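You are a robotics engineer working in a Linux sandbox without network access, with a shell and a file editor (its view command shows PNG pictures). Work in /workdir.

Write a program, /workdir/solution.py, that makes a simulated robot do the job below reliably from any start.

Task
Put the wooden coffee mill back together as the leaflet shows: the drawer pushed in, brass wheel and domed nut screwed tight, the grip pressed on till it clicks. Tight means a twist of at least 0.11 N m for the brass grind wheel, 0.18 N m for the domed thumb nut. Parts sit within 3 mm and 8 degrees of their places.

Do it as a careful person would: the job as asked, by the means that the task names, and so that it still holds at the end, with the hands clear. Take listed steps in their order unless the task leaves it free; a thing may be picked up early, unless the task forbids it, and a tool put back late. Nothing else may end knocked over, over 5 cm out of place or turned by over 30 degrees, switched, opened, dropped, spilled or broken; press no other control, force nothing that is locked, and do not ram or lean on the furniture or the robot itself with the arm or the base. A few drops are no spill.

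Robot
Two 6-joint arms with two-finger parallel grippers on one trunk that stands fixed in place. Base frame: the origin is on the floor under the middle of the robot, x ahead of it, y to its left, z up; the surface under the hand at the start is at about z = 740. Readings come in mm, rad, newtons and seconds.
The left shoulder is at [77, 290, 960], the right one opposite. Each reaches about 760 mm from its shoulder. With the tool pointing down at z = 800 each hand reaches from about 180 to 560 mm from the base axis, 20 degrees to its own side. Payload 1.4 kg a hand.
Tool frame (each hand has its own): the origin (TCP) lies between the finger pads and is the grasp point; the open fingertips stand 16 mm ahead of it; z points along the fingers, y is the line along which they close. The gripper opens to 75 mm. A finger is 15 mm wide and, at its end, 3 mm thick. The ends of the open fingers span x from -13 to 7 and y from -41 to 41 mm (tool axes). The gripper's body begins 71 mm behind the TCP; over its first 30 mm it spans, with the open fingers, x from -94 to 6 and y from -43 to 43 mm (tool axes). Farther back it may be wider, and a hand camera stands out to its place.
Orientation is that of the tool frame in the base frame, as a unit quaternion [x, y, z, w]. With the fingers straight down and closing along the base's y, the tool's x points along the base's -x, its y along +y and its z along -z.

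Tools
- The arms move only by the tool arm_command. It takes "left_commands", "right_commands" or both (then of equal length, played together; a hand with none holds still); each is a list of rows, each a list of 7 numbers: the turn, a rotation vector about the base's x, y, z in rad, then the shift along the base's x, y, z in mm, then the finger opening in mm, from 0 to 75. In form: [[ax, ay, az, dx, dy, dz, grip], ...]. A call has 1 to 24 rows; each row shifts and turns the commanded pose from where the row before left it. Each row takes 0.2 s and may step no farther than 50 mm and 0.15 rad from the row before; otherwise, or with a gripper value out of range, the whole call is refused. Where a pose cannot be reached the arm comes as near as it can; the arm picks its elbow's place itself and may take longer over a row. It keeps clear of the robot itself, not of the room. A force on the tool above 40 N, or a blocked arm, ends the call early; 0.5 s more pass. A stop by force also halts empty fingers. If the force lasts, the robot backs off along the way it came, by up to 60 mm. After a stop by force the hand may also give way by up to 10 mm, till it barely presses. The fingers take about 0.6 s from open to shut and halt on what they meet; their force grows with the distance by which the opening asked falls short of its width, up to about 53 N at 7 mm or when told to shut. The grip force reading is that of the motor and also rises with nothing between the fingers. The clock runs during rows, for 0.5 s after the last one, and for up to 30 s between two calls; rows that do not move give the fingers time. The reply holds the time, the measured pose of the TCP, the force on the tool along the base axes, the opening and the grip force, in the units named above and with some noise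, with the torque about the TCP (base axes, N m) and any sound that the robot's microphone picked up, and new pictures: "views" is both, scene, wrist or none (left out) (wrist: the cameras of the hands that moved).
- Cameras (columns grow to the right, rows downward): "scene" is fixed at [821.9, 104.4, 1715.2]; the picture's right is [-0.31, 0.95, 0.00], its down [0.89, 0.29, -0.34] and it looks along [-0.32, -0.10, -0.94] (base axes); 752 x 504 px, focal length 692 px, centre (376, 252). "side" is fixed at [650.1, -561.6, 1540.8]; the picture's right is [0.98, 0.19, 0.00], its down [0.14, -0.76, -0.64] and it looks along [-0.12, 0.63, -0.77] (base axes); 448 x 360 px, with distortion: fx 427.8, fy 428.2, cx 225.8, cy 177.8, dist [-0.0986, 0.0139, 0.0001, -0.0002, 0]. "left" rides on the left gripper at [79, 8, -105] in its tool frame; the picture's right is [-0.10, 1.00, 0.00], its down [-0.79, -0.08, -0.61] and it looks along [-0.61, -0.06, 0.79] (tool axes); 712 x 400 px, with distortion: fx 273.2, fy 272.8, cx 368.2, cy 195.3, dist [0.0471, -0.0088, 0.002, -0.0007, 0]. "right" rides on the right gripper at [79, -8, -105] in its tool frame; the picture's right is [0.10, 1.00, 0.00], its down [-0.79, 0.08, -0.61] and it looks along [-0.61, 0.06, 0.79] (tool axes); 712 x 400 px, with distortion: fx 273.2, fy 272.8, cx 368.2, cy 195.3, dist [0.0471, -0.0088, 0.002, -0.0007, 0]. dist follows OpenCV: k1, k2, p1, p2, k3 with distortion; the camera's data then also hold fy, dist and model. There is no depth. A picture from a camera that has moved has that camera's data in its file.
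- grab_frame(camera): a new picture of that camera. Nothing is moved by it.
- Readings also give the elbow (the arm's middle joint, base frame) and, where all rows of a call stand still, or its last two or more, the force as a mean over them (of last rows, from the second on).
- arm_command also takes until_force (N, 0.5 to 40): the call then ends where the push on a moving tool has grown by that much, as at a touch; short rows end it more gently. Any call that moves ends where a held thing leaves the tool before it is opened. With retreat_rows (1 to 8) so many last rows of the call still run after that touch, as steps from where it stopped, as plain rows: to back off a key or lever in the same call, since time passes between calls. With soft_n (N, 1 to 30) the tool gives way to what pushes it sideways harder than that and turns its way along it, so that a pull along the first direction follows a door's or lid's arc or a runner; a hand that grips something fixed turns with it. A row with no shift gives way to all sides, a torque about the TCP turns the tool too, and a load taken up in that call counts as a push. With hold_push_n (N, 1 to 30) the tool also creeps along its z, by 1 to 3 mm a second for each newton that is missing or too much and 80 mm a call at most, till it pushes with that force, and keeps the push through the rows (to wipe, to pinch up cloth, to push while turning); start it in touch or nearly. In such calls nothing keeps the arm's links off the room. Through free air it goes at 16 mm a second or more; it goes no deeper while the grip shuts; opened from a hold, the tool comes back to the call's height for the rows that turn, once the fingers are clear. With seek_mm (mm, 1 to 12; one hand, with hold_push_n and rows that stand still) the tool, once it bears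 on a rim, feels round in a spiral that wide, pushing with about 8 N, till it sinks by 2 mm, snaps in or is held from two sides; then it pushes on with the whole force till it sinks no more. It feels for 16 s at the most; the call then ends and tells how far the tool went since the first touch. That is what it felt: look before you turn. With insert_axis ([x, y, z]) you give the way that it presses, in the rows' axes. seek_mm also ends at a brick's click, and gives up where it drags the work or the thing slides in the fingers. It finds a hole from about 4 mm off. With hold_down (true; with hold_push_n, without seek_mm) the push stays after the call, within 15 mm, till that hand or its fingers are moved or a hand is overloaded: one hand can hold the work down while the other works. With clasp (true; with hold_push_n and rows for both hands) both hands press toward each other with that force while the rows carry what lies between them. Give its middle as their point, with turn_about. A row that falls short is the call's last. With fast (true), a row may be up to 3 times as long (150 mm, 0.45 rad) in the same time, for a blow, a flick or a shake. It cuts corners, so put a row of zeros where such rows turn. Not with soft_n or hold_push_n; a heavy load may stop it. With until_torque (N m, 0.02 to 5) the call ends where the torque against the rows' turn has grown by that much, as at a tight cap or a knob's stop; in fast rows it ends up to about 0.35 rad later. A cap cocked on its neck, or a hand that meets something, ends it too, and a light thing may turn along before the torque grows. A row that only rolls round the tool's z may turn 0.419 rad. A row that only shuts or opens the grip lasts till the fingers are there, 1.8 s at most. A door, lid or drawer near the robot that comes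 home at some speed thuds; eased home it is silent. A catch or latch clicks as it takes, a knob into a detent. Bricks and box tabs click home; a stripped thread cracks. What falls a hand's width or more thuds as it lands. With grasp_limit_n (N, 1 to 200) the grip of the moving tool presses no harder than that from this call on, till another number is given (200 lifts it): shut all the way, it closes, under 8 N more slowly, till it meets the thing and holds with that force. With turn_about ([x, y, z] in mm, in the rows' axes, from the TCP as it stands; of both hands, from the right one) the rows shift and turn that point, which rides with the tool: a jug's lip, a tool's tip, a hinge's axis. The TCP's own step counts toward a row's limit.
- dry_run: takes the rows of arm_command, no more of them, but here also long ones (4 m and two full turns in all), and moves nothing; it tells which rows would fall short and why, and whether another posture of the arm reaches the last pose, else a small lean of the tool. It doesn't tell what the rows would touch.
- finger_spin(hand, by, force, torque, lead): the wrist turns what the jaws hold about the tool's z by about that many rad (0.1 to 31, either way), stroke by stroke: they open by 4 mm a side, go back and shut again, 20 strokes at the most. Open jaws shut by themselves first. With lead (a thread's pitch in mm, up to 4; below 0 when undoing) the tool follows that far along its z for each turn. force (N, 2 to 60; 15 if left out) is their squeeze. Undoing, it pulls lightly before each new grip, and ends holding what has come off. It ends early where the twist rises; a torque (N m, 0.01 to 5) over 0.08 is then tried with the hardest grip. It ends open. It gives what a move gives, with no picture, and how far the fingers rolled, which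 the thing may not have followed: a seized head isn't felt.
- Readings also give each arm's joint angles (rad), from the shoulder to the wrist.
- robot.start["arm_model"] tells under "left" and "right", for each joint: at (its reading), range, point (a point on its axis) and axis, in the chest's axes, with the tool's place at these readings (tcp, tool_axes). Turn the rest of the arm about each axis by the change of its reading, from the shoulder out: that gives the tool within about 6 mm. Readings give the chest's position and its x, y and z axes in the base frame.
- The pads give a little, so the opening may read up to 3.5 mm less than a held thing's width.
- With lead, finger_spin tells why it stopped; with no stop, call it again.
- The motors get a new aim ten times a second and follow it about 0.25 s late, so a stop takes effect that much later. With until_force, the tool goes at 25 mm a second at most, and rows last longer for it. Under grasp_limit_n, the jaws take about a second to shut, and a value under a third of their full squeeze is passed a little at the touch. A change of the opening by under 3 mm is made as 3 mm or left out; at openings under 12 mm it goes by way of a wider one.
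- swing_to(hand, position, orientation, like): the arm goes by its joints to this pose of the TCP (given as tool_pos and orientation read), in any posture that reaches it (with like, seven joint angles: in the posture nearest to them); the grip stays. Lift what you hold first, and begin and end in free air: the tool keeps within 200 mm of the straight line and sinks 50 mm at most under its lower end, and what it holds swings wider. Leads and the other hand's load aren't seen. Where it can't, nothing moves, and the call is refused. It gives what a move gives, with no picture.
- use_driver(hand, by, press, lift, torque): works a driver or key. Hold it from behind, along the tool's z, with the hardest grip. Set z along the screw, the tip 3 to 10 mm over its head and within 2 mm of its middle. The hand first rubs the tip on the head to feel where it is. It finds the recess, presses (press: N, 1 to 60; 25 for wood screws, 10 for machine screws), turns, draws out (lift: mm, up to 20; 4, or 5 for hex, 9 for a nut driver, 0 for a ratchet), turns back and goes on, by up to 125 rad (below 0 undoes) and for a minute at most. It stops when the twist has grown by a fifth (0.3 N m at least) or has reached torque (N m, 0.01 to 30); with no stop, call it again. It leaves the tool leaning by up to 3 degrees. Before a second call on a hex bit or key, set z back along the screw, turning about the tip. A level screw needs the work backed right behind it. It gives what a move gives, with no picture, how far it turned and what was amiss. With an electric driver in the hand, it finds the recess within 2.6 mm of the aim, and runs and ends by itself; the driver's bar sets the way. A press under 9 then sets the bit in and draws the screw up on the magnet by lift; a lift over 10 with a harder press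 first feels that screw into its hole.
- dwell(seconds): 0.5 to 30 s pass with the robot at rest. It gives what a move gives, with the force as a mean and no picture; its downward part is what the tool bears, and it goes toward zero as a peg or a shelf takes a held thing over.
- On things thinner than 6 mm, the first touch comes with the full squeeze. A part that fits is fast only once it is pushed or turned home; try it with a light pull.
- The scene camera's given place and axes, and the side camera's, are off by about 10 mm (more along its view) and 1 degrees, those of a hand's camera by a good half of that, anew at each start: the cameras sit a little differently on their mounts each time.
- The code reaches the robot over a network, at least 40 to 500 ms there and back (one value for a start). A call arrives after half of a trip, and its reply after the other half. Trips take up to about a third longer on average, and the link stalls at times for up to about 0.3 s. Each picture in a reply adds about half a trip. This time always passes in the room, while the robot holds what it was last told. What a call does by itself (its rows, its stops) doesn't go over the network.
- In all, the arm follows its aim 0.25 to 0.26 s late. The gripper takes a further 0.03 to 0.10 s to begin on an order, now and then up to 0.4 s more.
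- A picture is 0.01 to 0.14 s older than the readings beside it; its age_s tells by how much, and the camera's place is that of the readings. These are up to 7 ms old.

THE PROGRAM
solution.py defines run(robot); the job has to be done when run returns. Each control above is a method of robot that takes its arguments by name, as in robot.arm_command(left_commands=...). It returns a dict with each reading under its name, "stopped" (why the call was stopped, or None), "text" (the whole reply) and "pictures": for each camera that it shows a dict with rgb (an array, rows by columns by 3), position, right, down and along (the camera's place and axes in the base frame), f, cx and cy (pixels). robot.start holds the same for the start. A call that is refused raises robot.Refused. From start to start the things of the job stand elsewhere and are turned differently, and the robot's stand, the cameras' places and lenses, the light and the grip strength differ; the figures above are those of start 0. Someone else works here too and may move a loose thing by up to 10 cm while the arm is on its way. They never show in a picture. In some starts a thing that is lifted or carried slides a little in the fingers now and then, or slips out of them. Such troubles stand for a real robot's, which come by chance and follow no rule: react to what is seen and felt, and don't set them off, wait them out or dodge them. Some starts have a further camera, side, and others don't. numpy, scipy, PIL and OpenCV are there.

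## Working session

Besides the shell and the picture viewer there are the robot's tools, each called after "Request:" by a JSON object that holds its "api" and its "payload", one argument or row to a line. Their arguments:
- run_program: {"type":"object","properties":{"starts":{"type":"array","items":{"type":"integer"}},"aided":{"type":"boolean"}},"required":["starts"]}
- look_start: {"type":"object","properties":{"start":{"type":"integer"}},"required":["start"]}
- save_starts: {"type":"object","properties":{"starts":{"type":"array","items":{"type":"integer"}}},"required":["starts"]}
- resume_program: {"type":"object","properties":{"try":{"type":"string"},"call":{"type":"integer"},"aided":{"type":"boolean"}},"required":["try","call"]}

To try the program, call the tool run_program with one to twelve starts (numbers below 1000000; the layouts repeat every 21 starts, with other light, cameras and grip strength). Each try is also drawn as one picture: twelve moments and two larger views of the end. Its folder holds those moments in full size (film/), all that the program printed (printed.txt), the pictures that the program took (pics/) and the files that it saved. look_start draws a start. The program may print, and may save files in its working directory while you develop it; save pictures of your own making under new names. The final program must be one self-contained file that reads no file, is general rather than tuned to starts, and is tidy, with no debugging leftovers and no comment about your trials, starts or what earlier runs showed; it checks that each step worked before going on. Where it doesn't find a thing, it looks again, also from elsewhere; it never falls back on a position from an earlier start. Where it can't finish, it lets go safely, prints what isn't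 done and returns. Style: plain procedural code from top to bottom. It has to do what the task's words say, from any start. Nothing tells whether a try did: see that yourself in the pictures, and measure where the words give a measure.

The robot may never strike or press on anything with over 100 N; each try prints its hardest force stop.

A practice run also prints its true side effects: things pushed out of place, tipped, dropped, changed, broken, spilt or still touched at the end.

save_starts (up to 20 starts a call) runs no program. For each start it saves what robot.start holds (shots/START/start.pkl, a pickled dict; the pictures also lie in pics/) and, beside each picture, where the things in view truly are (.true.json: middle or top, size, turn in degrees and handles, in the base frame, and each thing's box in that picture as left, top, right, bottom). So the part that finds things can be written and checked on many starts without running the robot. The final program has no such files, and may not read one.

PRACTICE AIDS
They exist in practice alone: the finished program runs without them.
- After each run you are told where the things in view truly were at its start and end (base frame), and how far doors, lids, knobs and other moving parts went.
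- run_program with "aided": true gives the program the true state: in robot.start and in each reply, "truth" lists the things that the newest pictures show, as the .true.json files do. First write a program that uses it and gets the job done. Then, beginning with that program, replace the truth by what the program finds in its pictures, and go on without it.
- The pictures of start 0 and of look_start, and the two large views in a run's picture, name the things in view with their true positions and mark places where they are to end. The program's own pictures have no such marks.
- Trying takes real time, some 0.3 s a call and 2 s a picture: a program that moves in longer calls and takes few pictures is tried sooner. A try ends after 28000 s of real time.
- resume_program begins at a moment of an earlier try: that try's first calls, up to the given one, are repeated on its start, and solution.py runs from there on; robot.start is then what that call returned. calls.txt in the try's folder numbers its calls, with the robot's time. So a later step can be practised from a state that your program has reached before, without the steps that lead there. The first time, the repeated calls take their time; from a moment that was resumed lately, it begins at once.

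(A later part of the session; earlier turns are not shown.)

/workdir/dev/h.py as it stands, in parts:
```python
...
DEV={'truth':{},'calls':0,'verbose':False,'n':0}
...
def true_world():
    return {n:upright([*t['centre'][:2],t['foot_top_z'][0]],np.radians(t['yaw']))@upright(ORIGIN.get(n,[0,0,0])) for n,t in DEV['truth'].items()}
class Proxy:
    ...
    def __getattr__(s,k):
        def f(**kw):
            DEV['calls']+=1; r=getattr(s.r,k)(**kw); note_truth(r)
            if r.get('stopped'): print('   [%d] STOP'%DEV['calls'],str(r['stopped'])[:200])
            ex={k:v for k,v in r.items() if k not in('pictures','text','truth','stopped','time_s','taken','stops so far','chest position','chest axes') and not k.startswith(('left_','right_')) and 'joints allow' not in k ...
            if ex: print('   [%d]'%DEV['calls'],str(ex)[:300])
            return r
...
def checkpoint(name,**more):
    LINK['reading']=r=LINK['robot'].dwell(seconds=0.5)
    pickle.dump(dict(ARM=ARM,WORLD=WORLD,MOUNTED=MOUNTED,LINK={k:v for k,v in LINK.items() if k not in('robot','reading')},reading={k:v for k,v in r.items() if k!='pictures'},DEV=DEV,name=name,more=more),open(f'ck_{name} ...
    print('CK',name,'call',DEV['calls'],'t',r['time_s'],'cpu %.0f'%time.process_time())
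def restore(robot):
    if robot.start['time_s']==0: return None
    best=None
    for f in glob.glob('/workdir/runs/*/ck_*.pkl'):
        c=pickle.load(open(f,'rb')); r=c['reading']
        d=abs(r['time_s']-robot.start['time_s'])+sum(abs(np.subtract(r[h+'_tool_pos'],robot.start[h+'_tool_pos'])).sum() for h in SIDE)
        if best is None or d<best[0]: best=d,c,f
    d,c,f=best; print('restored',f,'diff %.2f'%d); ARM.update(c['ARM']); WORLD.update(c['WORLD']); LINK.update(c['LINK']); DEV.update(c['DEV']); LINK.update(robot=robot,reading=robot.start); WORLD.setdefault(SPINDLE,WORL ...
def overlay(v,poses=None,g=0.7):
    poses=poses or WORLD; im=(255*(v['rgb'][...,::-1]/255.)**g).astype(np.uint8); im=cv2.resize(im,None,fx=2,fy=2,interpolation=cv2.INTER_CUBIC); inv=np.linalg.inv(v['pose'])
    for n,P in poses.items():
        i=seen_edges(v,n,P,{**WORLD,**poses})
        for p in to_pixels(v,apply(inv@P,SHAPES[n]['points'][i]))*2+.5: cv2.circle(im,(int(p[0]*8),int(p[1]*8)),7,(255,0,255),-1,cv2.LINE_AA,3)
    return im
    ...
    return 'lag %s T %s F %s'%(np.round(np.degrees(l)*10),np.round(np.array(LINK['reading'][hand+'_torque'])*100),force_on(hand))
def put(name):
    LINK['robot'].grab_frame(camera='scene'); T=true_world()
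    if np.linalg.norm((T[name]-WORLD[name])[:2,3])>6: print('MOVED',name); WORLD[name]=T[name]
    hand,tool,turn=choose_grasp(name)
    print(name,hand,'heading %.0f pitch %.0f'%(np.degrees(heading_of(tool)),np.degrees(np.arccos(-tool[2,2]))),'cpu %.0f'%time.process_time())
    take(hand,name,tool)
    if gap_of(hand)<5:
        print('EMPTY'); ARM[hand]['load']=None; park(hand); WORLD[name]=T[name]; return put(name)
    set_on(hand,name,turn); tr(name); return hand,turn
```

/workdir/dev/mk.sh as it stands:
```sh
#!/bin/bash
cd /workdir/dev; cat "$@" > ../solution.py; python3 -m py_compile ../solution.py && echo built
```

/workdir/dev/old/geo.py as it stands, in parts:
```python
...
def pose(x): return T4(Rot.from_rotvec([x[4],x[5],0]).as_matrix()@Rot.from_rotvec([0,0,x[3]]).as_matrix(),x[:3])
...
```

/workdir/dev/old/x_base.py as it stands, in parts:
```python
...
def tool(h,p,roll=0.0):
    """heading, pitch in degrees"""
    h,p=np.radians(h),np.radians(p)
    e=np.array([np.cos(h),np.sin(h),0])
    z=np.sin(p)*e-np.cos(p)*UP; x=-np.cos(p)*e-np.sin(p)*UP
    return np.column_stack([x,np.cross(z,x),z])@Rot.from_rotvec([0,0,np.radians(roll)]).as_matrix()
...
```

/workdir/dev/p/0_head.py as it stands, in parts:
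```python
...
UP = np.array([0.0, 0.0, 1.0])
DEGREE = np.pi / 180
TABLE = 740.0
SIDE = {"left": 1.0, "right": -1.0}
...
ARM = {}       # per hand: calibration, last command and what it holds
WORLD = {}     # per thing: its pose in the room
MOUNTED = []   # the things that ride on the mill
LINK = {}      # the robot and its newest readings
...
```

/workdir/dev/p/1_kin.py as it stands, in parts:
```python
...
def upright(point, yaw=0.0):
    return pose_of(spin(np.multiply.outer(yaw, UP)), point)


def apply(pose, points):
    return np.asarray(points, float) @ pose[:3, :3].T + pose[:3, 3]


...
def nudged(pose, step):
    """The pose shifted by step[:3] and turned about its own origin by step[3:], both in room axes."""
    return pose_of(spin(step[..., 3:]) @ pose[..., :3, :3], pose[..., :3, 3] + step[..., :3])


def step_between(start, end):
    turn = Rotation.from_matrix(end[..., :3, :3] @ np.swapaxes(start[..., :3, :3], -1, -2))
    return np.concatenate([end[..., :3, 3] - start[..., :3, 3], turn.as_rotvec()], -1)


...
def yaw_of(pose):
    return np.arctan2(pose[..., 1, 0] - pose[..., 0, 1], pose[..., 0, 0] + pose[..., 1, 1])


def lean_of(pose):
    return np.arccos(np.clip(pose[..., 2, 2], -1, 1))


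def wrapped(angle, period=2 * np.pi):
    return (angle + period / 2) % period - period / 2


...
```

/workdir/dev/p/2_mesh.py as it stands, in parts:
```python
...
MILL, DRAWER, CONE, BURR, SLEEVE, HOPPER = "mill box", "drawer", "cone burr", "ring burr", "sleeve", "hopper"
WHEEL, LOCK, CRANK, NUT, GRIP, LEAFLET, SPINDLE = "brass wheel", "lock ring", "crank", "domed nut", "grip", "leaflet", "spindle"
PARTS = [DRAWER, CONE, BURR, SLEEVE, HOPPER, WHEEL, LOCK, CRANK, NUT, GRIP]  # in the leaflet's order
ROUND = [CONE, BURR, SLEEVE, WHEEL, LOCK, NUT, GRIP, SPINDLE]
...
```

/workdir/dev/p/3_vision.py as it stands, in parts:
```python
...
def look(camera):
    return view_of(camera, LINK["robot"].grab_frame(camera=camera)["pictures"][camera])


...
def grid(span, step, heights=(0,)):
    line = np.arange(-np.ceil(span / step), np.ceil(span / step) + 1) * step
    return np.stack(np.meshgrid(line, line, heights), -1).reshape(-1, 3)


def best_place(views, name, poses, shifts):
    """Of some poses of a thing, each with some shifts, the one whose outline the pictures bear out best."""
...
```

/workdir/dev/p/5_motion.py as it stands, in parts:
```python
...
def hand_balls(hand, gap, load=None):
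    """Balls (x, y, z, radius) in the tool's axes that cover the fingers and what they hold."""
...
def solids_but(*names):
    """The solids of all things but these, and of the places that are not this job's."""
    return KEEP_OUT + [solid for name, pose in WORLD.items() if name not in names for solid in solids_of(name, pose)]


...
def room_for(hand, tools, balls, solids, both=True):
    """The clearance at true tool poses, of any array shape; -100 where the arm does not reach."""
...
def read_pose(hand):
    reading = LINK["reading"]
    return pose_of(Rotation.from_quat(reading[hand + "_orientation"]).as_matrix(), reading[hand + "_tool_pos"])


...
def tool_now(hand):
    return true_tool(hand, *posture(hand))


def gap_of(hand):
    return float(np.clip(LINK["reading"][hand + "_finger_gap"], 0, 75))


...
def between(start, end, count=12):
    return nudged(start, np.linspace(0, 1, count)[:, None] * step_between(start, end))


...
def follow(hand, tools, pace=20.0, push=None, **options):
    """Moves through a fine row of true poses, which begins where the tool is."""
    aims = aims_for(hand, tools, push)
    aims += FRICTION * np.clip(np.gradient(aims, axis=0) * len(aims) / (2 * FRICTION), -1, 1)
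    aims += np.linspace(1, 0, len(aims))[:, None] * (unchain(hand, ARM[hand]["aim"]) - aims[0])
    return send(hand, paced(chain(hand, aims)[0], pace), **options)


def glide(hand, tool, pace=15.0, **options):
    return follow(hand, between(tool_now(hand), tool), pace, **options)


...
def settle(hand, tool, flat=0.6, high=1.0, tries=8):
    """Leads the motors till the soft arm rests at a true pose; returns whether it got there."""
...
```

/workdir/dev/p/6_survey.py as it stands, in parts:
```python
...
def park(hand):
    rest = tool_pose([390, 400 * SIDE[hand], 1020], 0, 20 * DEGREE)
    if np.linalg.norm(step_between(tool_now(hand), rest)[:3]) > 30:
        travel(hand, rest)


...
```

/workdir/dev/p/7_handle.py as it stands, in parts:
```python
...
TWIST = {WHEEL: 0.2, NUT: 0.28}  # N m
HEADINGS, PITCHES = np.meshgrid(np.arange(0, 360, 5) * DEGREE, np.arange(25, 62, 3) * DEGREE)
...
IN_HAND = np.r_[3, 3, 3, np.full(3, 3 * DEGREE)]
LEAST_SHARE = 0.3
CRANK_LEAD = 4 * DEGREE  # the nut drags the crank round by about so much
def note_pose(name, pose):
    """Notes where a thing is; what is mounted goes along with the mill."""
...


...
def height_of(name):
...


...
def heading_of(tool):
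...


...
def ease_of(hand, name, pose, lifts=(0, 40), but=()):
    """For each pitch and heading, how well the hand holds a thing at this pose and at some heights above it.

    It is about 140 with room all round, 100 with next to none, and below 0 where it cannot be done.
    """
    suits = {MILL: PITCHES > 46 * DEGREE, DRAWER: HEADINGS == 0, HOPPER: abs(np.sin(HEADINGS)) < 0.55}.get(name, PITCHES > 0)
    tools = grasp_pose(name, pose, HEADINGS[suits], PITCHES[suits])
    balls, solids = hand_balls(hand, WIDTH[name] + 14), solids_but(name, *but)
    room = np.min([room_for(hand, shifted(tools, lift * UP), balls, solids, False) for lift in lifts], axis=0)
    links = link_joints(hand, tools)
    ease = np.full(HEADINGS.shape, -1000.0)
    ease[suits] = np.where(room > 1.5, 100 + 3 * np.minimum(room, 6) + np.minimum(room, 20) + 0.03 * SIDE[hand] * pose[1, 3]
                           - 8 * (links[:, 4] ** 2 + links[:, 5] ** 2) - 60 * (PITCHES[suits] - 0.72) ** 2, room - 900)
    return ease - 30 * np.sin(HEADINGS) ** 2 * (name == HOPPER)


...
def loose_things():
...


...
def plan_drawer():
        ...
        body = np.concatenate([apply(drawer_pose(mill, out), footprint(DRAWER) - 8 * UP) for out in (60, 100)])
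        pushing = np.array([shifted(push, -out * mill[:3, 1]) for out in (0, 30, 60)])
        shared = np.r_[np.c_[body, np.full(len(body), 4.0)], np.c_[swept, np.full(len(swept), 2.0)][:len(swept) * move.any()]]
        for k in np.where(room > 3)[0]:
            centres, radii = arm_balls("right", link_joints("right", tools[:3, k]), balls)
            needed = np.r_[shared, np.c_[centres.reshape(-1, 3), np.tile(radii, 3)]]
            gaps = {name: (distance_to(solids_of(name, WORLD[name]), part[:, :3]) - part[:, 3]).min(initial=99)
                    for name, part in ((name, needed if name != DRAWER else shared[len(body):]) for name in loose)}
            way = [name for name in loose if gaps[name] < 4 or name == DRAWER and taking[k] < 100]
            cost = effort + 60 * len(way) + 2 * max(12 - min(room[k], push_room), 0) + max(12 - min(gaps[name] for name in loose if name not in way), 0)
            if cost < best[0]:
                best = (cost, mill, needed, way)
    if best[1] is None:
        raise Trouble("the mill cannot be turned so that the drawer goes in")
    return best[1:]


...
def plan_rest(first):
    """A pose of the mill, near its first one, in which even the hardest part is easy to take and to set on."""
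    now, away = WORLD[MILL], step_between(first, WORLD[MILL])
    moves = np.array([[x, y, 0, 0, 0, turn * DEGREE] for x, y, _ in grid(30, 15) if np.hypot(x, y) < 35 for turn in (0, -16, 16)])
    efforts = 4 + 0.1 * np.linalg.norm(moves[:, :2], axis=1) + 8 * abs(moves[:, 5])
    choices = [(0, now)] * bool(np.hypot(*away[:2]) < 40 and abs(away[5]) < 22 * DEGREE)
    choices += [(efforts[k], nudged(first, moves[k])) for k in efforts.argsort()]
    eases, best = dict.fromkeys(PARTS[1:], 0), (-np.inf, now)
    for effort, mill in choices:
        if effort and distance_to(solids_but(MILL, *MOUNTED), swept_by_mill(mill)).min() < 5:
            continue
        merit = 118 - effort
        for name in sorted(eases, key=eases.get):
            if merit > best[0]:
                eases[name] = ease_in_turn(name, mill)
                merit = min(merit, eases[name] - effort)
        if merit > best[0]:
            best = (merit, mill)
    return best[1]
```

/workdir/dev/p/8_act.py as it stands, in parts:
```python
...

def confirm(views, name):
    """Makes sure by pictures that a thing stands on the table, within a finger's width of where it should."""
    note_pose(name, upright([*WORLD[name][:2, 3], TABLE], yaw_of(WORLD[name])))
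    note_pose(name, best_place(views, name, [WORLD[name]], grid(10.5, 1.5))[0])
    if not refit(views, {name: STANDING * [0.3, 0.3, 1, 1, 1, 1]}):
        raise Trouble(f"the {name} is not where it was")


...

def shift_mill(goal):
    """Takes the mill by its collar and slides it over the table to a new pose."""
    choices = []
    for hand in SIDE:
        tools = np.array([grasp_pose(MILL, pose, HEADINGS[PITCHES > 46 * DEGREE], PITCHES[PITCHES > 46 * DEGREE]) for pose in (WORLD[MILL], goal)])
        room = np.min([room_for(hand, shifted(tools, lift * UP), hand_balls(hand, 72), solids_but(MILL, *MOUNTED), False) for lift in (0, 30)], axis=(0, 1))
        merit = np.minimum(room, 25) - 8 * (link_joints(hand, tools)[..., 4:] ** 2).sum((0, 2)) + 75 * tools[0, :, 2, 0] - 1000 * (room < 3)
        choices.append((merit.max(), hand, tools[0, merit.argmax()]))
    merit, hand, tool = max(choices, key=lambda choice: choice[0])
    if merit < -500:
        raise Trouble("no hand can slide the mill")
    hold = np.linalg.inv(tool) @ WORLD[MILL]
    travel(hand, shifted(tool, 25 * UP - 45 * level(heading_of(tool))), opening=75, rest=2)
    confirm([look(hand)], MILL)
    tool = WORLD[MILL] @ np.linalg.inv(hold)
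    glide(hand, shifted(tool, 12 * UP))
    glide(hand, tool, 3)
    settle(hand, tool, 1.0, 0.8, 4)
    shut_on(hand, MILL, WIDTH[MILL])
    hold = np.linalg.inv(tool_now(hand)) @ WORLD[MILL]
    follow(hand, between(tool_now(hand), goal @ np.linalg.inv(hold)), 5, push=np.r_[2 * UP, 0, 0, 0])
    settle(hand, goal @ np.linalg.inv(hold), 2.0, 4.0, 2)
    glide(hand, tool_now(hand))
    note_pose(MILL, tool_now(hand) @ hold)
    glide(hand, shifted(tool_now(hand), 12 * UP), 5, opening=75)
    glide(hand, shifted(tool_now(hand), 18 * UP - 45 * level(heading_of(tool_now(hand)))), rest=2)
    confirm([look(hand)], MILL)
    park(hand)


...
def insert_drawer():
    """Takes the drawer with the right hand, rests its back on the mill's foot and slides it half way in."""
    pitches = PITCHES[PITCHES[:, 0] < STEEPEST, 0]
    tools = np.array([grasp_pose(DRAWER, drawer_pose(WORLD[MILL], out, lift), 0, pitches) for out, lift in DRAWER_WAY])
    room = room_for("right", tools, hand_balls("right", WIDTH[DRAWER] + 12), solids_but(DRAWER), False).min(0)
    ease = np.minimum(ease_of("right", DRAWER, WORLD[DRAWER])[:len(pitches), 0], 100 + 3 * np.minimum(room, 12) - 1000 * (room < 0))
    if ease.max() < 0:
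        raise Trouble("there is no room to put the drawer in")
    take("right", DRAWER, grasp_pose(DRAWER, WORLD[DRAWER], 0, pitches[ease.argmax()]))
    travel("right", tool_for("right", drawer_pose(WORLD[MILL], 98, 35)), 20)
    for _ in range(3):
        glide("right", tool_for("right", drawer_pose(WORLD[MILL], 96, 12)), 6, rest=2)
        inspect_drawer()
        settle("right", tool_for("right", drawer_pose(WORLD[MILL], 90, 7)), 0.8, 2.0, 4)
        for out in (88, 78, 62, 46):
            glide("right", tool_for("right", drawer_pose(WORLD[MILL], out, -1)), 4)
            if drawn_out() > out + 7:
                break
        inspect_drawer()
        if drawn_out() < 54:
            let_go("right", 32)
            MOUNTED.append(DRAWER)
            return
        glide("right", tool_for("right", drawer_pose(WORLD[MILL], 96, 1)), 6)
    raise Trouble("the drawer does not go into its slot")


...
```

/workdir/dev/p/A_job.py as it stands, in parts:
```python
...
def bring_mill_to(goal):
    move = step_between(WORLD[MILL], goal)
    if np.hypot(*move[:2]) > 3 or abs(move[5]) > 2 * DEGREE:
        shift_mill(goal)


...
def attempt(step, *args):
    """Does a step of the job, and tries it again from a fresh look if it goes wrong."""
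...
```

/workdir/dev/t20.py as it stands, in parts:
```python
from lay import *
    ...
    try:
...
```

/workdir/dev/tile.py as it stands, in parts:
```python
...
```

```bash
cd /workdir/dev; python3 - <<'EOF'
s=open('p/7_handle.py').read()
s=s.replace('''    ease[suits] = np.where(room > 1.5, 100 + 3 * np.minimum(room, 6) + np.minimum(room, 20) + 0.03 * SIDE[hand] * pose[1, 3]
                           - 8 * (links[:, 4] ** 2 + links[:, 5] ** 2) - 60 * (PITCHES[suits] - 0.72) ** 2, room - 900)
''','''    ease[suits] = (92 + 4 * np.minimum(room, 2) + 3 * np.minimum(room, 6) + np.minimum(room, 20) - 900 * (room < -2.5)
                   + 0.03 * SIDE[hand] * pose[1, 3] - 8 * (links[:, 4] ** 2 + links[:, 5] ** 2) - 60 * (PITCHES[suits] - 0.72) ** 2)
''')
s=s.replace("name == DRAWER and taking[k] < 100]","name == DRAWER and taking[k] < 88]")
s=s.replace("merit = 118 - effort","merit = 112 - effort")
open('p/7_handle.py','w').write(s)
EOF
python3 t20.py 0 3 12 13 18 2 9
cat >> h.py <<'EOF'
LOG=open('log.txt','a',buffering=1)
def log(*a): print('[%d]'%DEV['calls'],*a,file=LOG)
def wrap(fname,after=None,before=None):
    f=globals()[fname]
    def g(*a,**k):
        if before: before(*a,**k)
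        r=f(*a,**k)
        if after: after(r,*a,**k)
        return r
    globals()[fname]=g
def tstr(name):
    if not DEV.get('aided'): return ''
    LINK['robot'].grab_frame(camera='scene'); T=true_world()
    if name not in T: return ''
    t=DEV['truth'][name]; m=DEV['truth'][MILL]
    return 'TRUE %s %s yaw %s tilt %s | mill %s %s %s'%(name,apply(np.linalg.inv(T[MILL]),T[name][:3,3]),t['yaw']-m['yaw'],t['tilt'],T[MILL][:2,3],m['yaw'],m['tilt'])
def rel(name): return '%s yaw %.1f lean %.1f'%(apply(np.linalg.inv(WORLD[MILL]),WORLD[name][:3,3]),np.degrees(wrapped(yaw_of(WORLD[name])-yaw_of(WORLD[MILL]))),np.degrees(lean_of(WORLD[name])))
def tdesc(tool): return 'hd %.0f p %.0f'%(np.degrees(heading_of(tool)),np.degrees(np.arccos(-tool[2,2])))
def _fit(r,views,poses,*a,**k):
    out=''
    for n in poses:
        d=step_between(poses[n],r[0][n]); out+=' %s %.2f/%d d%s %.1f'%(n,*r[1][n],d[:3],np.degrees(np.linalg.norm(d[3:])))
    log('   fit',len(views),out)
    if len(views)<4:
        for v,c in zip(views,r[2]):
            DEV['n']+=1; cv2.imwrite('ov_%03d_c%d_%s_%s.jpg'%(DEV['n'],DEV['calls'],list(poses)[0].split()[-1],v['camera']),overlay({**v,'pose':c},r[0]),[1,70])
def instrument():
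    wrap('fit',_fit)
    wrap('take',lambda r,h,n,t:log('took',n,'gap',gap_of(h)),lambda h,n,t:log('take',n,h,tdesc(t),WORLD[n][:3,3],'cpu %.0f'%time.process_time()))
    wrap('shut_on',None,lambda h,n,w:log('  shut at',(np.linalg.inv(tool_now(h))@WORLD[n])[:3,3]) if n not in TWIST or height_of(n)<50 else 0)
    wrap('settle',lambda r,h,t,*a:r or log('  unsettled',step_between(t,tool_now(h))[:3]))
    wrap('shift_mill',lambda r,g:log('shifted',step_between(g,WORLD[MILL])[:2],'%.1f'%np.degrees(step_between(g,WORLD[MILL])[5]),tstr(MILL)),lambda g:log('shift',step_between(WORLD[MILL],g)[:2],'%.0f'%np.degrees(step_between(WORLD[MILL],g)[5])))
    wrap('put_down',lambda r,h,p:log('put down',p[:3,3]))
    wrap('inspect_drawer',lambda r:log('  drawer',rel(DRAWER),tstr(DRAWER)))
    wrap('push_drawer_home',lambda r:log('home',rel(DRAWER),tstr(DRAWER)))
    wrap('inspect_hold',lambda r,h:log('  hold',rel(ARM[h]['load'][0]),'tip',(WORLD[SPINDLE]-WORLD[MILL])[:2,3]))
    wrap('lower',lambda r,h,n,t:log('  lower',r,rel(n),tstr(n)))
    wrap('seated',lambda r,n,v:log('seated',n,'%.1f'%r,rel(n),tstr(n)))
    wrap('widest_stroke',lambda r,h,n:log('  strokes',np.degrees(r)))
    wrap('twist',lambda r,h,n:log('  twist',r,tstr(n) if r else '',tstr(CRANK) if r and n==NUT else ''))
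    wrap('press_grip',lambda r:log('pressed',tstr(GRIP),tstr(CRANK)))
    wrap('grasp_for_seat',lambda r,n:DEV.__setitem__('ease',r[0]))
    wrap('set_on',None,lambda h,n,t:log('  ease %.0f'%DEV['ease']))
EOF
python3 - <<'EOF'
s=open('/workdir/dev/h.py').read()
s=s.replace("if r.get('stopped'): print('   [%d] STOP'%DEV['calls'],str(r['stopped'])[:200])","if r.get('stopped') and 'torque grew' not in r['stopped']: print('   [%d] STOP'%DEV['calls'],str(r['stopped'])[:140]); log('STOP',r['stopped'])")
s=s.replace("if ex: print('   [%d]'%DEV['calls'],str(ex)[:300])","if ex: log('EXTRA',str(ex)[:400])")
s=s.replace("print('CK',name,'call'","log('CK',name,'call'")
s=s.replace("d,c,f=best; print('restored',f,'diff %.2f'%d);","d,c,f=best; log('restored',f,'diff %.2f'%d); LINK['heard']='';")
s=s.replace("MOUNTED[:]=c.get('MOUNTED',[SPINDLE]); return c['name']","MOUNTED[:]=c.get('MOUNTED',[SPINDLE]); [ARM[h].setdefault('held',0) for h in SIDE]; return c['name']")
a=s.index('def put(name)'); b=s.index('LOG=open'); s=s[:a]+s[b:]
open('/workdir/dev/h.py','w').write(s)
EOF
cat > e21.py <<'EOF'
def review():
    LINK['robot'].grab_frame(camera='scene'); T=true_world(); WORLD[SPINDLE]=WORLD[MILL]
    for n in loose_things()+[MILL]:
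        if np.linalg.norm((T[n]-WORLD[n])[:3,3])>9 or DEV['truth'][n]['tilt']>10: print('MOVED',n,WORLD[n][:3,3],T[n][:3,3],DEV['truth'][n]['tilt']); note_pose(n,T[n])
def withdraw():
    for hand in SIDE:
        if ARM[hand]['load']: raise RuntimeError('holding')
        park(hand)
def run(robot):
    robot=Proxy(robot); done=restore(robot); DEV['aided']=True; instrument(); first=LINK.setdefault('first',WORLD[MILL])
    steps=[('drawer',fit_drawer,()),('rest',lambda:bring_mill_to(plan_rest(first)),())]+[(n.replace(' ','_'),fit_part,(n,)) for n in PARTS[1:]]
    names=[s[0] for s in steps]
    try:
        for name,f,a in steps[names.index(done)+1 if done in names else 0:]:
            attempt(f,*a); checkpoint(name)
        print('DONE',DEV['calls'])
    except Exception: print('FAILED in',name,DEV['calls'],traceback.format_exc()[-300:])
EOF
./mk.sh p/*.py h.py e21.py
```

```text
 0 move [0. 0.] -48 | drawer right [ 739.1 -109.1]->[ 640. -240.] 20 | rest [-15.  15.] 0  (31s) [130 113 128 120 123 107 128 116 141] 45s
 3 move [0. 0.] -48 | drawer right [ 746.3 -102.4]->[ 680. -200.] 20 | rest [0. 0.] 0  (3s) [123 114 127 120 125 117 129 123 139] 22s
12 move [15.  0.] -16 | rest [15. -0.] -16 same (4s) [128 114 128 121 126 117 128 124 140] 13s
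13 move [0. 0.] 0 | drawer right [ 756.3 -103. ]->[ 680. -180.] 20 | rest [ 0. -0.] 0 same (4s) [129 113 128 122 127 117 129 125 135] 19s
18 move [15. 15.] -64 | rest [0. 0.] 0  (12s) [127 113 128 122 127 117 129  98 140] 26s
 2 move [0. 0.] 0 | rest [0. 0.] -0 same (4s) [130 113 128 120 127 117 129 106 140] 8s
 9 move [0. 0.] -32 | rest [-15.   0.] 0  (7s) [121 112 128 122 126 117 128 124 139] 16s
built
```

Request:
{"api": "resume_program", "payload": {
  "try": "036_start0",
  "call": 81,
  "aided": true
}}

```text
start 0: the program ran to its end; ended at 229 s after 26 calls; force stops 0; side effects: moulin drawer is still touched; picture: runs/037_start0/film.png
truly, at the start (base frame, mm): table mill box middle [503.0, -16.0, 835.0], turned 102.0 degrees; cone burr middle [523.0, -135.0, 753.0], turned 94.0 degrees; ring burr middle [442.0, -133.0, 750.0], turned 84.0 degrees; white sleeve middle [674.0, -105.0, 751.0], turned 97.0 degrees; green hopper middle [447.0, -230.0, 764.0], turned 93.0 degrees; red lock ring middle [395.0, 284.0, 744.0], turned 73.0 degrees; black crank middle [516.0, 160.0, 751.0], turned 61.0 degrees; grounds tray middle [744.0, -86.0, 759.0], turned -12.0 degrees; brass grind wheel middle [427.0, 97.0, 746.0], turned 78.0 degrees; domed thumb nut middle [619.0, -1.0, 751.0], turned 74.0 degrees; wooden crank grip middle [489.0, 257.0, 759.0], turned 98.0 degrees; leaflet middle [271.0, 70.0, 873.0], turned 78.0 degrees; blue clock rim middle [490.0, -415.0, 749.0], turned 90.0 degrees; leaflet middle [261.0, -620.0, 873.0], turned 90.0 degrees; red clock hand middle [634.0, -393.0, 746.0], turned 160.0 degrees
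truly, at the end (base frame, mm): table mill box middle [504.0, -11.0, 835.0], turned 78.0 degrees; cone burr middle [523.0, -135.0, 753.0], turned 94.0 degrees; ring burr middle [442.0, -133.0, 750.0], turned 84.0 degrees; white sleeve middle [674.0, -105.0, 751.0], turned 97.0 degrees; green hopper middle [447.0, -230.0, 764.0], turned 93.0 degrees; red lock ring middle [395.0, 284.0, 744.0], turned 73.0 degrees; black crank middle [516.0, 160.0, 751.0], turned 61.0 degrees; grounds tray middle [609.0, -63.0, 785.0], turned 63.0 degrees; brass grind wheel middle [427.0, 97.0, 746.0], turned 78.0 degrees; domed thumb nut middle [619.0, -1.0, 751.0], turned 74.0 degrees; wooden crank grip middle [489.0, 257.0, 759.0], turned 98.0 degrees; red clock hand middle [634.0, -393.0, 746.0], turned 160.0 degrees; blue clock rim middle [490.0, -415.0, 749.0], turned 90.0 degrees; leaflet middle [271.0, 70.0, 873.0], turned 78.0 degrees; clock cell middle [644.0, -485.0, 755.0], turned 90.0 degrees; cell cradle middle [645.0, -485.0, 747.0], turned 90.0 degrees
Trouble: the drawer and its slot are not seen
FAILED in drawer 107 empt(f,*a); checkpoint(name)
    ~~~~~~~^^^^^^
  File "solution.py", line 1566, in attempt
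    withdraw()
    ~~~~~~~~^^
  File "solution.py", line 1681, in withdraw
    if ARM[hand]['load']: raise RuntimeError('holding')
                          ^^^^^^^^^^^^^^^^^^^^^^^^^^^^^
RuntimeError: holding
```

```bash
cd /workdir/runs/037_start0; cat log.txt | cut -c1-200; ls
```

```text
[0] restored /workdir/runs/036_start0/ck_cal.pkl diff 0.90
[82] shift [0. 0.] -40
[84]    fit 1  mill box 0.82/739 d[-1.6  0.8  0.3] 0.3
[86]   shut at [70.7  0.5 71.8]
[93]    fit 1  mill box 0.38/726 d[ 0.7 -0.2 -0. ] 0.2
[95] shifted [1.  3.2] 0.5 TRUE mill box [-0.  0.  0.] yaw 0.0 tilt 0 | mill [504. -11.] 78.0 0
[95] take drawer right hd -12 p 55 [ 738.5 -110.8  740.1] cpu 11
[97]    fit 1  drawer 0.70/441 d[-1.4 -0.4  0.1] 1.3
[101]   shut at [21.8 14.8 23. ]
[103] took drawer gap 29.0
[107]    fit 1  mill box 0.26/535 d[-0.7  0.4 -0.1] 0.2
calls.txt
film
film.png
log.txt
ov_001_c84_box_left.jpg
ov_002_c93_box_left.jpg
ov_003_c97_drawer_right.jpg
ov_004_c107_box_right.jpg
pics
printed.txt
solution.py
```

```bash
cd /workdir/runs/037_start0; python3 ../../dev/tile.py 2 0.6 1 ov_00[1-4]*.jpg
```

```text
(no output)
```

View /workdir/v/a.png

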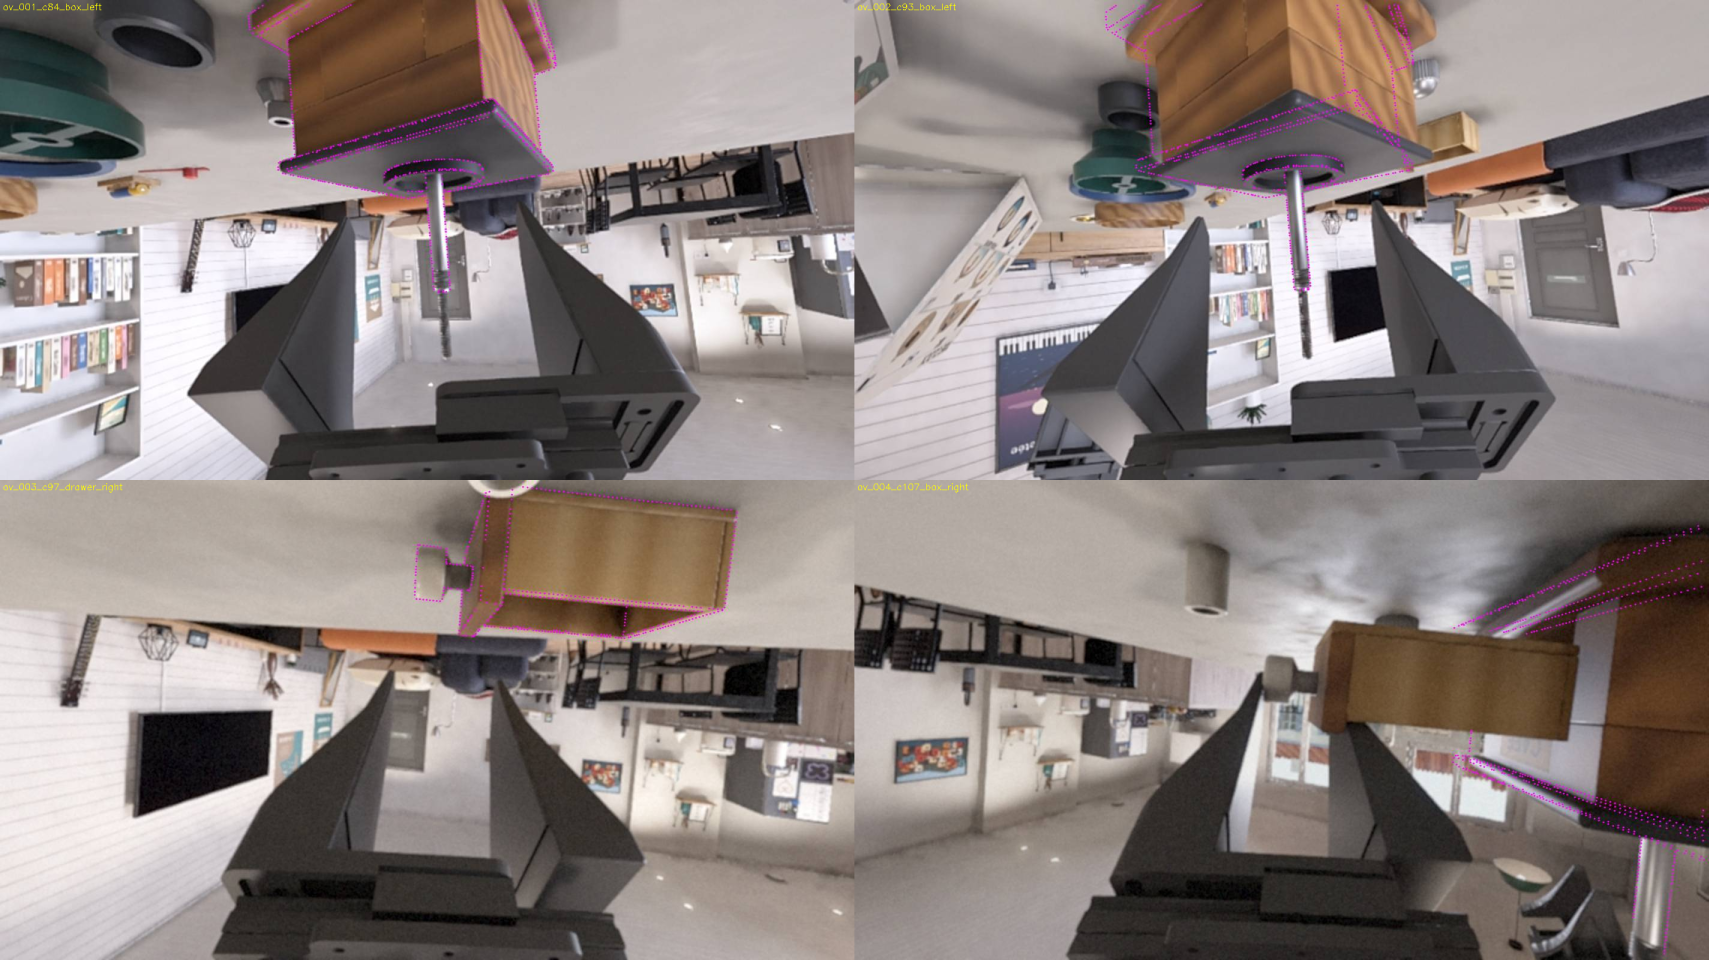

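```bash
cd /workdir/runs/037_start0; sed -n 84,96p calls.txt | cut -c1-260; ls film pics | head -30
```

```text
84 183.5 s grab_frame
85 185.8 s arm_command
86 188.2 s arm_command
87 189.7 s arm_command
88 192.4 s arm_command
89 193.7 s arm_command
90 195.2 s arm_command
91 197.6 s arm_command
92 199.9 s arm_command
93 200.1 s grab_frame
94 204.5 s arm_command
95 204.7 s grab_frame
96 209.9 s arm_command
film:
00_0s.png
01_21s.png
02_35s.png
03_56s.png
04_77s.png
05_92s.png
06_112s.png
07_126s.png
08_161s.png
09_194s.png
10_205s.png
11_229s.png

pics:
104_scene.json
104_scene.png
107_left.json
107_left.png
117_left.json
117_left.png
120_scene.json
120_scene.png
122_right.json
122_right.png
134_right.json
134_right.png
```

```bash
cd /workdir/dev; python3 - <<'EOF'
s=open('h.py').read()
s=s.replace("            if ex: log('EXTRA'","""            if k=='arm_command':
                h='left' if 'left_commands' in kw else 'right'; old=LINK['reading']; LINK['reading']=r; T=tool_now(h); d=step_between(ARM[h]['aim'],read_pose(h)); LINK['reading']=old
                print(DEV['calls'],sys._getframe(2).f_code.co_name,sys._getframe(3).f_code.co_name,h[0],len(kw[h+'_commands']),'t',r['time_s'],T[:3,3],tdesc(T),'lag',d[:3],'%.1f'%np.degrees(np.linalg.norm(d[3:])),'F',np.array(r[h+'_force']),'gap',r[h+'_finger_gap'],r[h+'_grasp_force'],file=TRACE)
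            if ex: log('EXTRA'""")
s=s.replace("LOG=open('log.txt','a',buffering=1)","LOG=open('log.txt','a',buffering=1); TRACE=open('trace.txt','a',buffering=1)")
open('h.py','w').write(s)
EOF
cat > e22.py <<'EOF'
def run(robot):
    robot=Proxy(robot); done=restore(robot); DEV['aided']=True; instrument()
    wrap('send',lambda r,*a,**k:log(tstr(MILL)))
    shift_mill(nudged(WORLD[MILL],np.r_[0,0,0,0,0,-40*DEGREE]))
EOF
./mk.sh p/*.py h.py e22.py
```

```text
built
```

Request:
{"api": "resume_program", "payload": {
  "try": "036_start0",
  "call": 81,
  "aided": true
}}

```text
start 0: the program ran to its end; ended at 198 s after 25 calls; force stops 0; side effects: none; picture: runs/038_start0/film.png
truly, at the start (base frame, mm): table mill box middle [503.0, -16.0, 835.0], turned 102.0 degrees; cone burr middle [523.0, -135.0, 753.0], turned 94.0 degrees; ring burr middle [442.0, -133.0, 750.0], turned 84.0 degrees; white sleeve middle [674.0, -105.0, 751.0], turned 97.0 degrees; green hopper middle [447.0, -230.0, 764.0], turned 93.0 degrees; red lock ring middle [395.0, 284.0, 744.0], turned 73.0 degrees; black crank middle [516.0, 160.0, 751.0], turned 61.0 degrees; grounds tray middle [744.0, -86.0, 759.0], turned -12.0 degrees; brass grind wheel middle [427.0, 97.0, 746.0], turned 78.0 degrees; domed thumb nut middle [619.0, -1.0, 751.0], turned 74.0 degrees; wooden crank grip middle [489.0, 257.0, 759.0], turned 98.0 degrees; leaflet middle [271.0, 70.0, 873.0], turned 78.0 degrees; blue clock rim middle [490.0, -415.0, 749.0], turned 90.0 degrees; leaflet middle [261.0, -620.0, 873.0], turned 90.0 degrees; red clock hand middle [634.0, -393.0, 746.0], turned 160.0 degrees
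truly, at the end (base frame, mm): table mill box middle [506.0, -11.0, 835.0], turned 78.0 degrees; cone burr middle [523.0, -135.0, 753.0], turned 94.0 degrees; ring burr middle [442.0, -133.0, 750.0], turned 84.0 degrees; white sleeve middle [674.0, -105.0, 751.0], turned 97.0 degrees; green hopper middle [447.0, -230.0, 764.0], turned 93.0 degrees; red lock ring middle [395.0, 284.0, 744.0], turned 73.0 degrees; black crank middle [516.0, 160.0, 751.0], turned 61.0 degrees; grounds tray middle [744.0, -86.0, 759.0], turned -12.0 degrees; brass grind wheel middle [427.0, 97.0, 746.0], turned 78.0 degrees; domed thumb nut middle [619.0, -1.0, 751.0], turned 74.0 degrees; wooden crank grip middle [489.0, 257.0, 759.0], turned 98.0 degrees; blue clock rim middle [490.0, -415.0, 749.0], turned 90.0 degrees; leaflet middle [261.0, -620.0, 873.0], turned 90.0 degrees; red clock hand middle [634.0, -393.0, 746.0], turned 160.0 degrees; tide clock case middle [515.0, -620.0, 760.0], turned 90.0 degrees; clock cell middle [644.0, -485.0, 755.0], turned 90.0 degrees
```

```bash
cd /workdir/runs/038_start0; cat log.txt trace.txt | cut -c1-200
```

```text
[0] restored /workdir/runs/036_start0/ck_cal.pkl diff 0.90
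[81] shift [0. 0.] -40
[83] TRUE mill box [-0. -0.  0.] yaw 0.0 tilt 0 | mill [503. -16.] 102.0 0
[84]    fit 1  mill box 0.81/744 d[-1.5  0.6  0.3] 0.3
[86] TRUE mill box [-0. -0.  0.] yaw 0.0 tilt 0 | mill [503. -16.] 102.0 0
[88] TRUE mill box [-0. -0.  0.] yaw 0.0 tilt 0 | mill [503. -16.] 102.0 0
[88]   shut at [70.3  0.6 72.1]
[90] TRUE mill box [-0. -0.  0.] yaw 0.0 tilt 0 | mill [503. -16.] 102.0 0
[92] TRUE mill box [ 0. -0.  0.] yaw 0.0 tilt 0 | mill [506. -11.] 80.0 0
[94] TRUE mill box [-0.  0.  0.] yaw 0.0 tilt 0 | mill [506. -11.] 78.0 0
[96] TRUE mill box [-0.  0.  0.] yaw 0.0 tilt 0 | mill [506. -11.] 78.0 0
[96]   unsettled [4.2 4.7 0.7]
[98] TRUE mill box [-0.  0.  0.] yaw 0.0 tilt 0 | mill [506. -11.] 78.0 0
[100] TRUE mill box [-0.  0.  0.] yaw 0.0 tilt 0 | mill [506. -11.] 78.0 0
[102] TRUE mill box [-0.  0.  0.] yaw 0.0 tilt 0 | mill [506. -11.] 78.0 0
[103]    fit 1  mill box 0.40/709 d[-0.7  0.5  0.1] 0.6
[105] TRUE mill box [-0.  0.  0.] yaw 0.0 tilt 0 | mill [506. -11.] 78.0 0
[106] shifted [3.4 5. ] 1.1 TRUE mill box [-0.  0.  0.] yaw 0.0 tilt 0 | mill [506. -11.] 78.0 0
82 g follow l 21 t 172.8 [451.4  -2.9 865.8] hd -13 p 49 lag [1.  0.2 3.8] 0.3 F [ 0.7 -0.7  0.2] gap 74.8 0.1
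85 g follow l 7 t 175.5 [495.  -14.6 853.6] hd -13 p 49 lag [-0.4 -0.3  2.1] 0.5 F [-1.1  0.7  0.1] gap 74.8 0.0
87 g follow l 9 t 178.2 [494.6 -14.6 840.7] hd -13 p 49 lag [ 0.9 -1.2  3.7] 0.5 F [-0.3  0.2 -0.2] gap 74.8 0.0
89 g shut_on l 3 t 179.9 [495.4 -14.1 840.6] hd -13 p 49 lag [ 1.3 -1.2  3.6] 0.4 F [-1.7  0.8  1.8] gap 57.8 53.3
91 g follow l 10 t 182.9 [501.2  -6.2 841.2] hd -51 p 49 lag [ -5.3   9.2 -11.8] 4.2 F [-0.5  0.7 -1.9] gap 56.3 45.7
93 g settle l 3 t 184.4 [501.8  -6.2 841.2] hd -53 p 49 lag [-0.3 10.5 -5.9] 4.2 F [-0.4  1.5 -0.4] gap 56.3 45.8
95 g settle l 3 t 185.9 [502.3  -5.3 841. ] hd -53 p 49 lag [ 4.1 13.5 -4.8] 4.2 F [-0.9  1.1  0.6] gap 56.3 46.0
97 g follow l 5 t 187.8 [501.9  -5.5 840.8] hd -53 p 49 lag [-0.3  0.2 -0.2] 0.3 F [-1.  -0.5 -1.5] gap 56.3 45.5
99 g follow l 8 t 190.5 [502.3  -6.5 852.4] hd -53 p 49 lag [-0.7 -0.1 -3.9] 0.5 F [0.8 0.7 0. ] gap 75.0 0.0
101 g follow l 8 t 193.1 [475.   28.5 869.2] hd -53 p 49 lag [ 0.3 -1.  -1.9] 0.4 F [ 0.  -0.2 -0.8] gap 75.0 0.0
104 g follow l 17 t 197.7 [ 390.4  399.1 1020. ] hd 0 p 20 lag [ 0.6 -1.3 -2.7] 0.3 F [0.7 0.6 0.1] gap 75.0 0.0
```

```bash
cd /workdir/dev; python3 - <<'EOF'
s=open('p/8_act.py').read()
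s=s.replace('''def confirm(views, name):
    """Makes sure by pictures that a thing stands on the table, within a finger's width of where it should."""
    note_pose(name, upright([*WORLD[name][:2, 3], TABLE], yaw_of(WORLD[name])))
    note_pose(name, best_place(views, name, [WORLD[name]], grid(10.5, 1.5))[0])
''','''def confirm(views, name):
    """Makes sure by pictures that a thing stands on the table, within a finger's width of where it should."""
    turns = np.arange(-21, 22, 3) * DEGREE if name not in ROUND else np.zeros(1)
    note_pose(name, best_place(views, name, upright([*WORLD[name][:2, 3], TABLE], yaw_of(WORLD[name]) + turns), grid(10.5, 1.5))[0])
''')
s=s.replace('''    hold = np.linalg.inv(tool_now(hand)) @ WORLD[MILL]
    follow(hand, between(tool_now(hand), goal @ np.linalg.inv(hold)), 5, push=np.r_[2 * UP, 0, 0, 0])
    settle(hand, goal @ np.linalg.inv(hold), 2.0, 4.0, 2)
    glide(hand, tool_now(hand))
    note_pose(MILL, tool_now(hand) @ hold)
''','''    for _ in range(3):
        hold = np.linalg.inv(tool_now(hand)) @ WORLD[MILL]
        if mill_is_at(goal) or room_for(hand, goal @ np.linalg.inv(hold), hand_balls(hand, 72), solids_but(MILL, *MOUNTED)) < 3:
            break
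        follow(hand, between(tool_now(hand), goal @ np.linalg.inv(hold)), 5, push=np.r_[2 * UP, 0, 0, 0])
        settle(hand, goal @ np.linalg.inv(hold), 2.0, 4.0, 2)
        glide(hand, tool_now(hand), rest=2)
        note_pose(MILL, tool_now(hand) @ hold)
        confirm([look(hand)], MILL)
''')
s=s.replace('''def shift_mill(goal):''','''def mill_is_at(goal):
    move = step_between(WORLD[MILL], goal)
    return np.hypot(*move[:2]) < 5 and abs(move[5]) < 3 * DEGREE


def shift_mill(goal):''')
open('p/8_act.py','w').write(s)
s=open('p/A_job.py').read()
s=s.replace('''    move = step_between(WORLD[MILL], goal)
    if np.hypot(*move[:2]) > 3 or abs(move[5]) > 2 * DEGREE:
        shift_mill(goal)
''','''    if not mill_is_at(goal):
        shift_mill(goal)
''')
open('p/A_job.py','w').write(s)
EOF
sed -i 's/^LEAST_SHARE = 0.3/LEAST_SHARE = 0.42/' p/7_handle.py
./mk.sh p/*.py h.py e21.py
```

```text
built
```

Request:
{"api": "resume_program", "payload": {
  "try": "036_start0",
  "call": 81,
  "aided": true
}}

```text
start 0: the program ran to its end; ended at 247 s after 38 calls; force stops 0; side effects: moulin drawer is still touched; picture: runs/039_start0/film.png
truly, at the start (base frame, mm): table mill box middle [503.0, -16.0, 835.0], turned 102.0 degrees; cone burr middle [523.0, -135.0, 753.0], turned 94.0 degrees; ring burr middle [442.0, -133.0, 750.0], turned 84.0 degrees; white sleeve middle [674.0, -105.0, 751.0], turned 97.0 degrees; green hopper middle [447.0, -230.0, 764.0], turned 93.0 degrees; red lock ring middle [395.0, 284.0, 744.0], turned 73.0 degrees; black crank middle [516.0, 160.0, 751.0], turned 61.0 degrees; grounds tray middle [744.0, -86.0, 759.0], turned -12.0 degrees; brass grind wheel middle [427.0, 97.0, 746.0], turned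 78.0 degrees; domed thumb nut middle [619.0, -1.0, 751.0], turned 74.0 degrees; wooden crank grip middle [489.0, 257.0, 759.0], turned 98.0 degrees; leaflet middle [271.0, 70.0, 873.0], turned 78.0 degrees; blue clock rim middle [490.0, -415.0, 749.0], turned 90.0 degrees; leaflet middle [261.0, -620.0, 873.0], turned 90.0 degrees; red clock hand middle [634.0, -393.0, 746.0], turned 160.0 degrees
truly, at the end (base frame, mm): table mill box middle [509.0, -10.0, 835.0], turned 64.0 degrees; cone burr middle [523.0, -135.0, 753.0], turned 94.0 degrees; ring burr middle [442.0, -133.0, 750.0], turned 84.0 degrees; white sleeve middle [674.0, -105.0, 751.0], turned 97.0 degrees; green hopper middle [447.0, -230.0, 764.0], turned 93.0 degrees; red lock ring middle [395.0, 284.0, 744.0], turned 73.0 degrees; black crank middle [516.0, 160.0, 751.0], turned 61.0 degrees; grounds tray middle [614.0, -59.0, 783.0], turned 64.0 degrees; brass grind wheel middle [427.0, 97.0, 746.0], turned 78.0 degrees; domed thumb nut middle [619.0, -1.0, 751.0], turned 74.0 degrees; wooden crank grip middle [489.0, 257.0, 759.0], turned 98.0 degrees; red clock hand middle [634.0, -393.0, 746.0], turned 160.0 degrees; blue clock rim middle [490.0, -415.0, 749.0], turned 90.0 degrees; leaflet middle [271.0, 70.0, 873.0], turned 78.0 degrees; clock cell middle [644.0, -485.0, 755.0], turned 90.0 degrees; cell cradle middle [645.0, -485.0, 747.0], turned 90.0 degrees
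Trouble: the drawer and its slot are not seen
FAILED in drawer 119 empt(f,*a); checkpoint(name)
    ~~~~~~~^^^^^^
  File "solution.py", line 1574, in attempt
    withdraw()
    ~~~~~~~~^^
  File "solution.py", line 1692, in withdraw
    if ARM[hand]['load']: raise RuntimeError('holding')
                          ^^^^^^^^^^^^^^^^^^^^^^^^^^^^^
RuntimeError: holding
```

```bash
cd /workdir/runs/039_start0; cat log.txt | cut -c1-200
```

```text
[0] restored /workdir/runs/036_start0/ck_cal.pkl diff 0.90
[82] shift [0. 0.] -40
[84]    fit 1  mill box 0.80/726 d[-1.7  0.6  0.3] 0.2
[87]   shut at [70.7  0.5 71.5]
[91]   unsettled [3.  4.6 0.6]
[93]    fit 1  mill box 0.69/796 d[0.3 0.8 0.2] 0.3
[96]   unsettled [5.7 4.8 0.3]
[98]    fit 1  mill box 0.72/803 d[ 0.3 -0.5 -0. ] 0.4
[101]   unsettled [4.4 4.4 1.1]
[103]    fit 1  mill box 0.70/794 d[-0.5  0.6  0.1] 0.4
[106]    fit 1  mill box 0.78/731 d[-0.1  0.1  0.1] 0.1
[108] shifted [5.3 6.1] 1.8 TRUE mill box [-0.  0.  0.] yaw 0.0 tilt 0 | mill [509. -10.] 64.0 0
[108] take drawer right hd -12 p 55 [ 738.5 -110.8  740.1] cpu 13
[110]    fit 1  drawer 0.79/432 d[-2.6  0.2  0.4] 1.0
[113]   shut at [21.  14.8 23.5]
[115] took drawer gap 29.0
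[119]    fit 1  mill box 0.37/549 d[ 0.9 -1.6  0.1] 0.0
```

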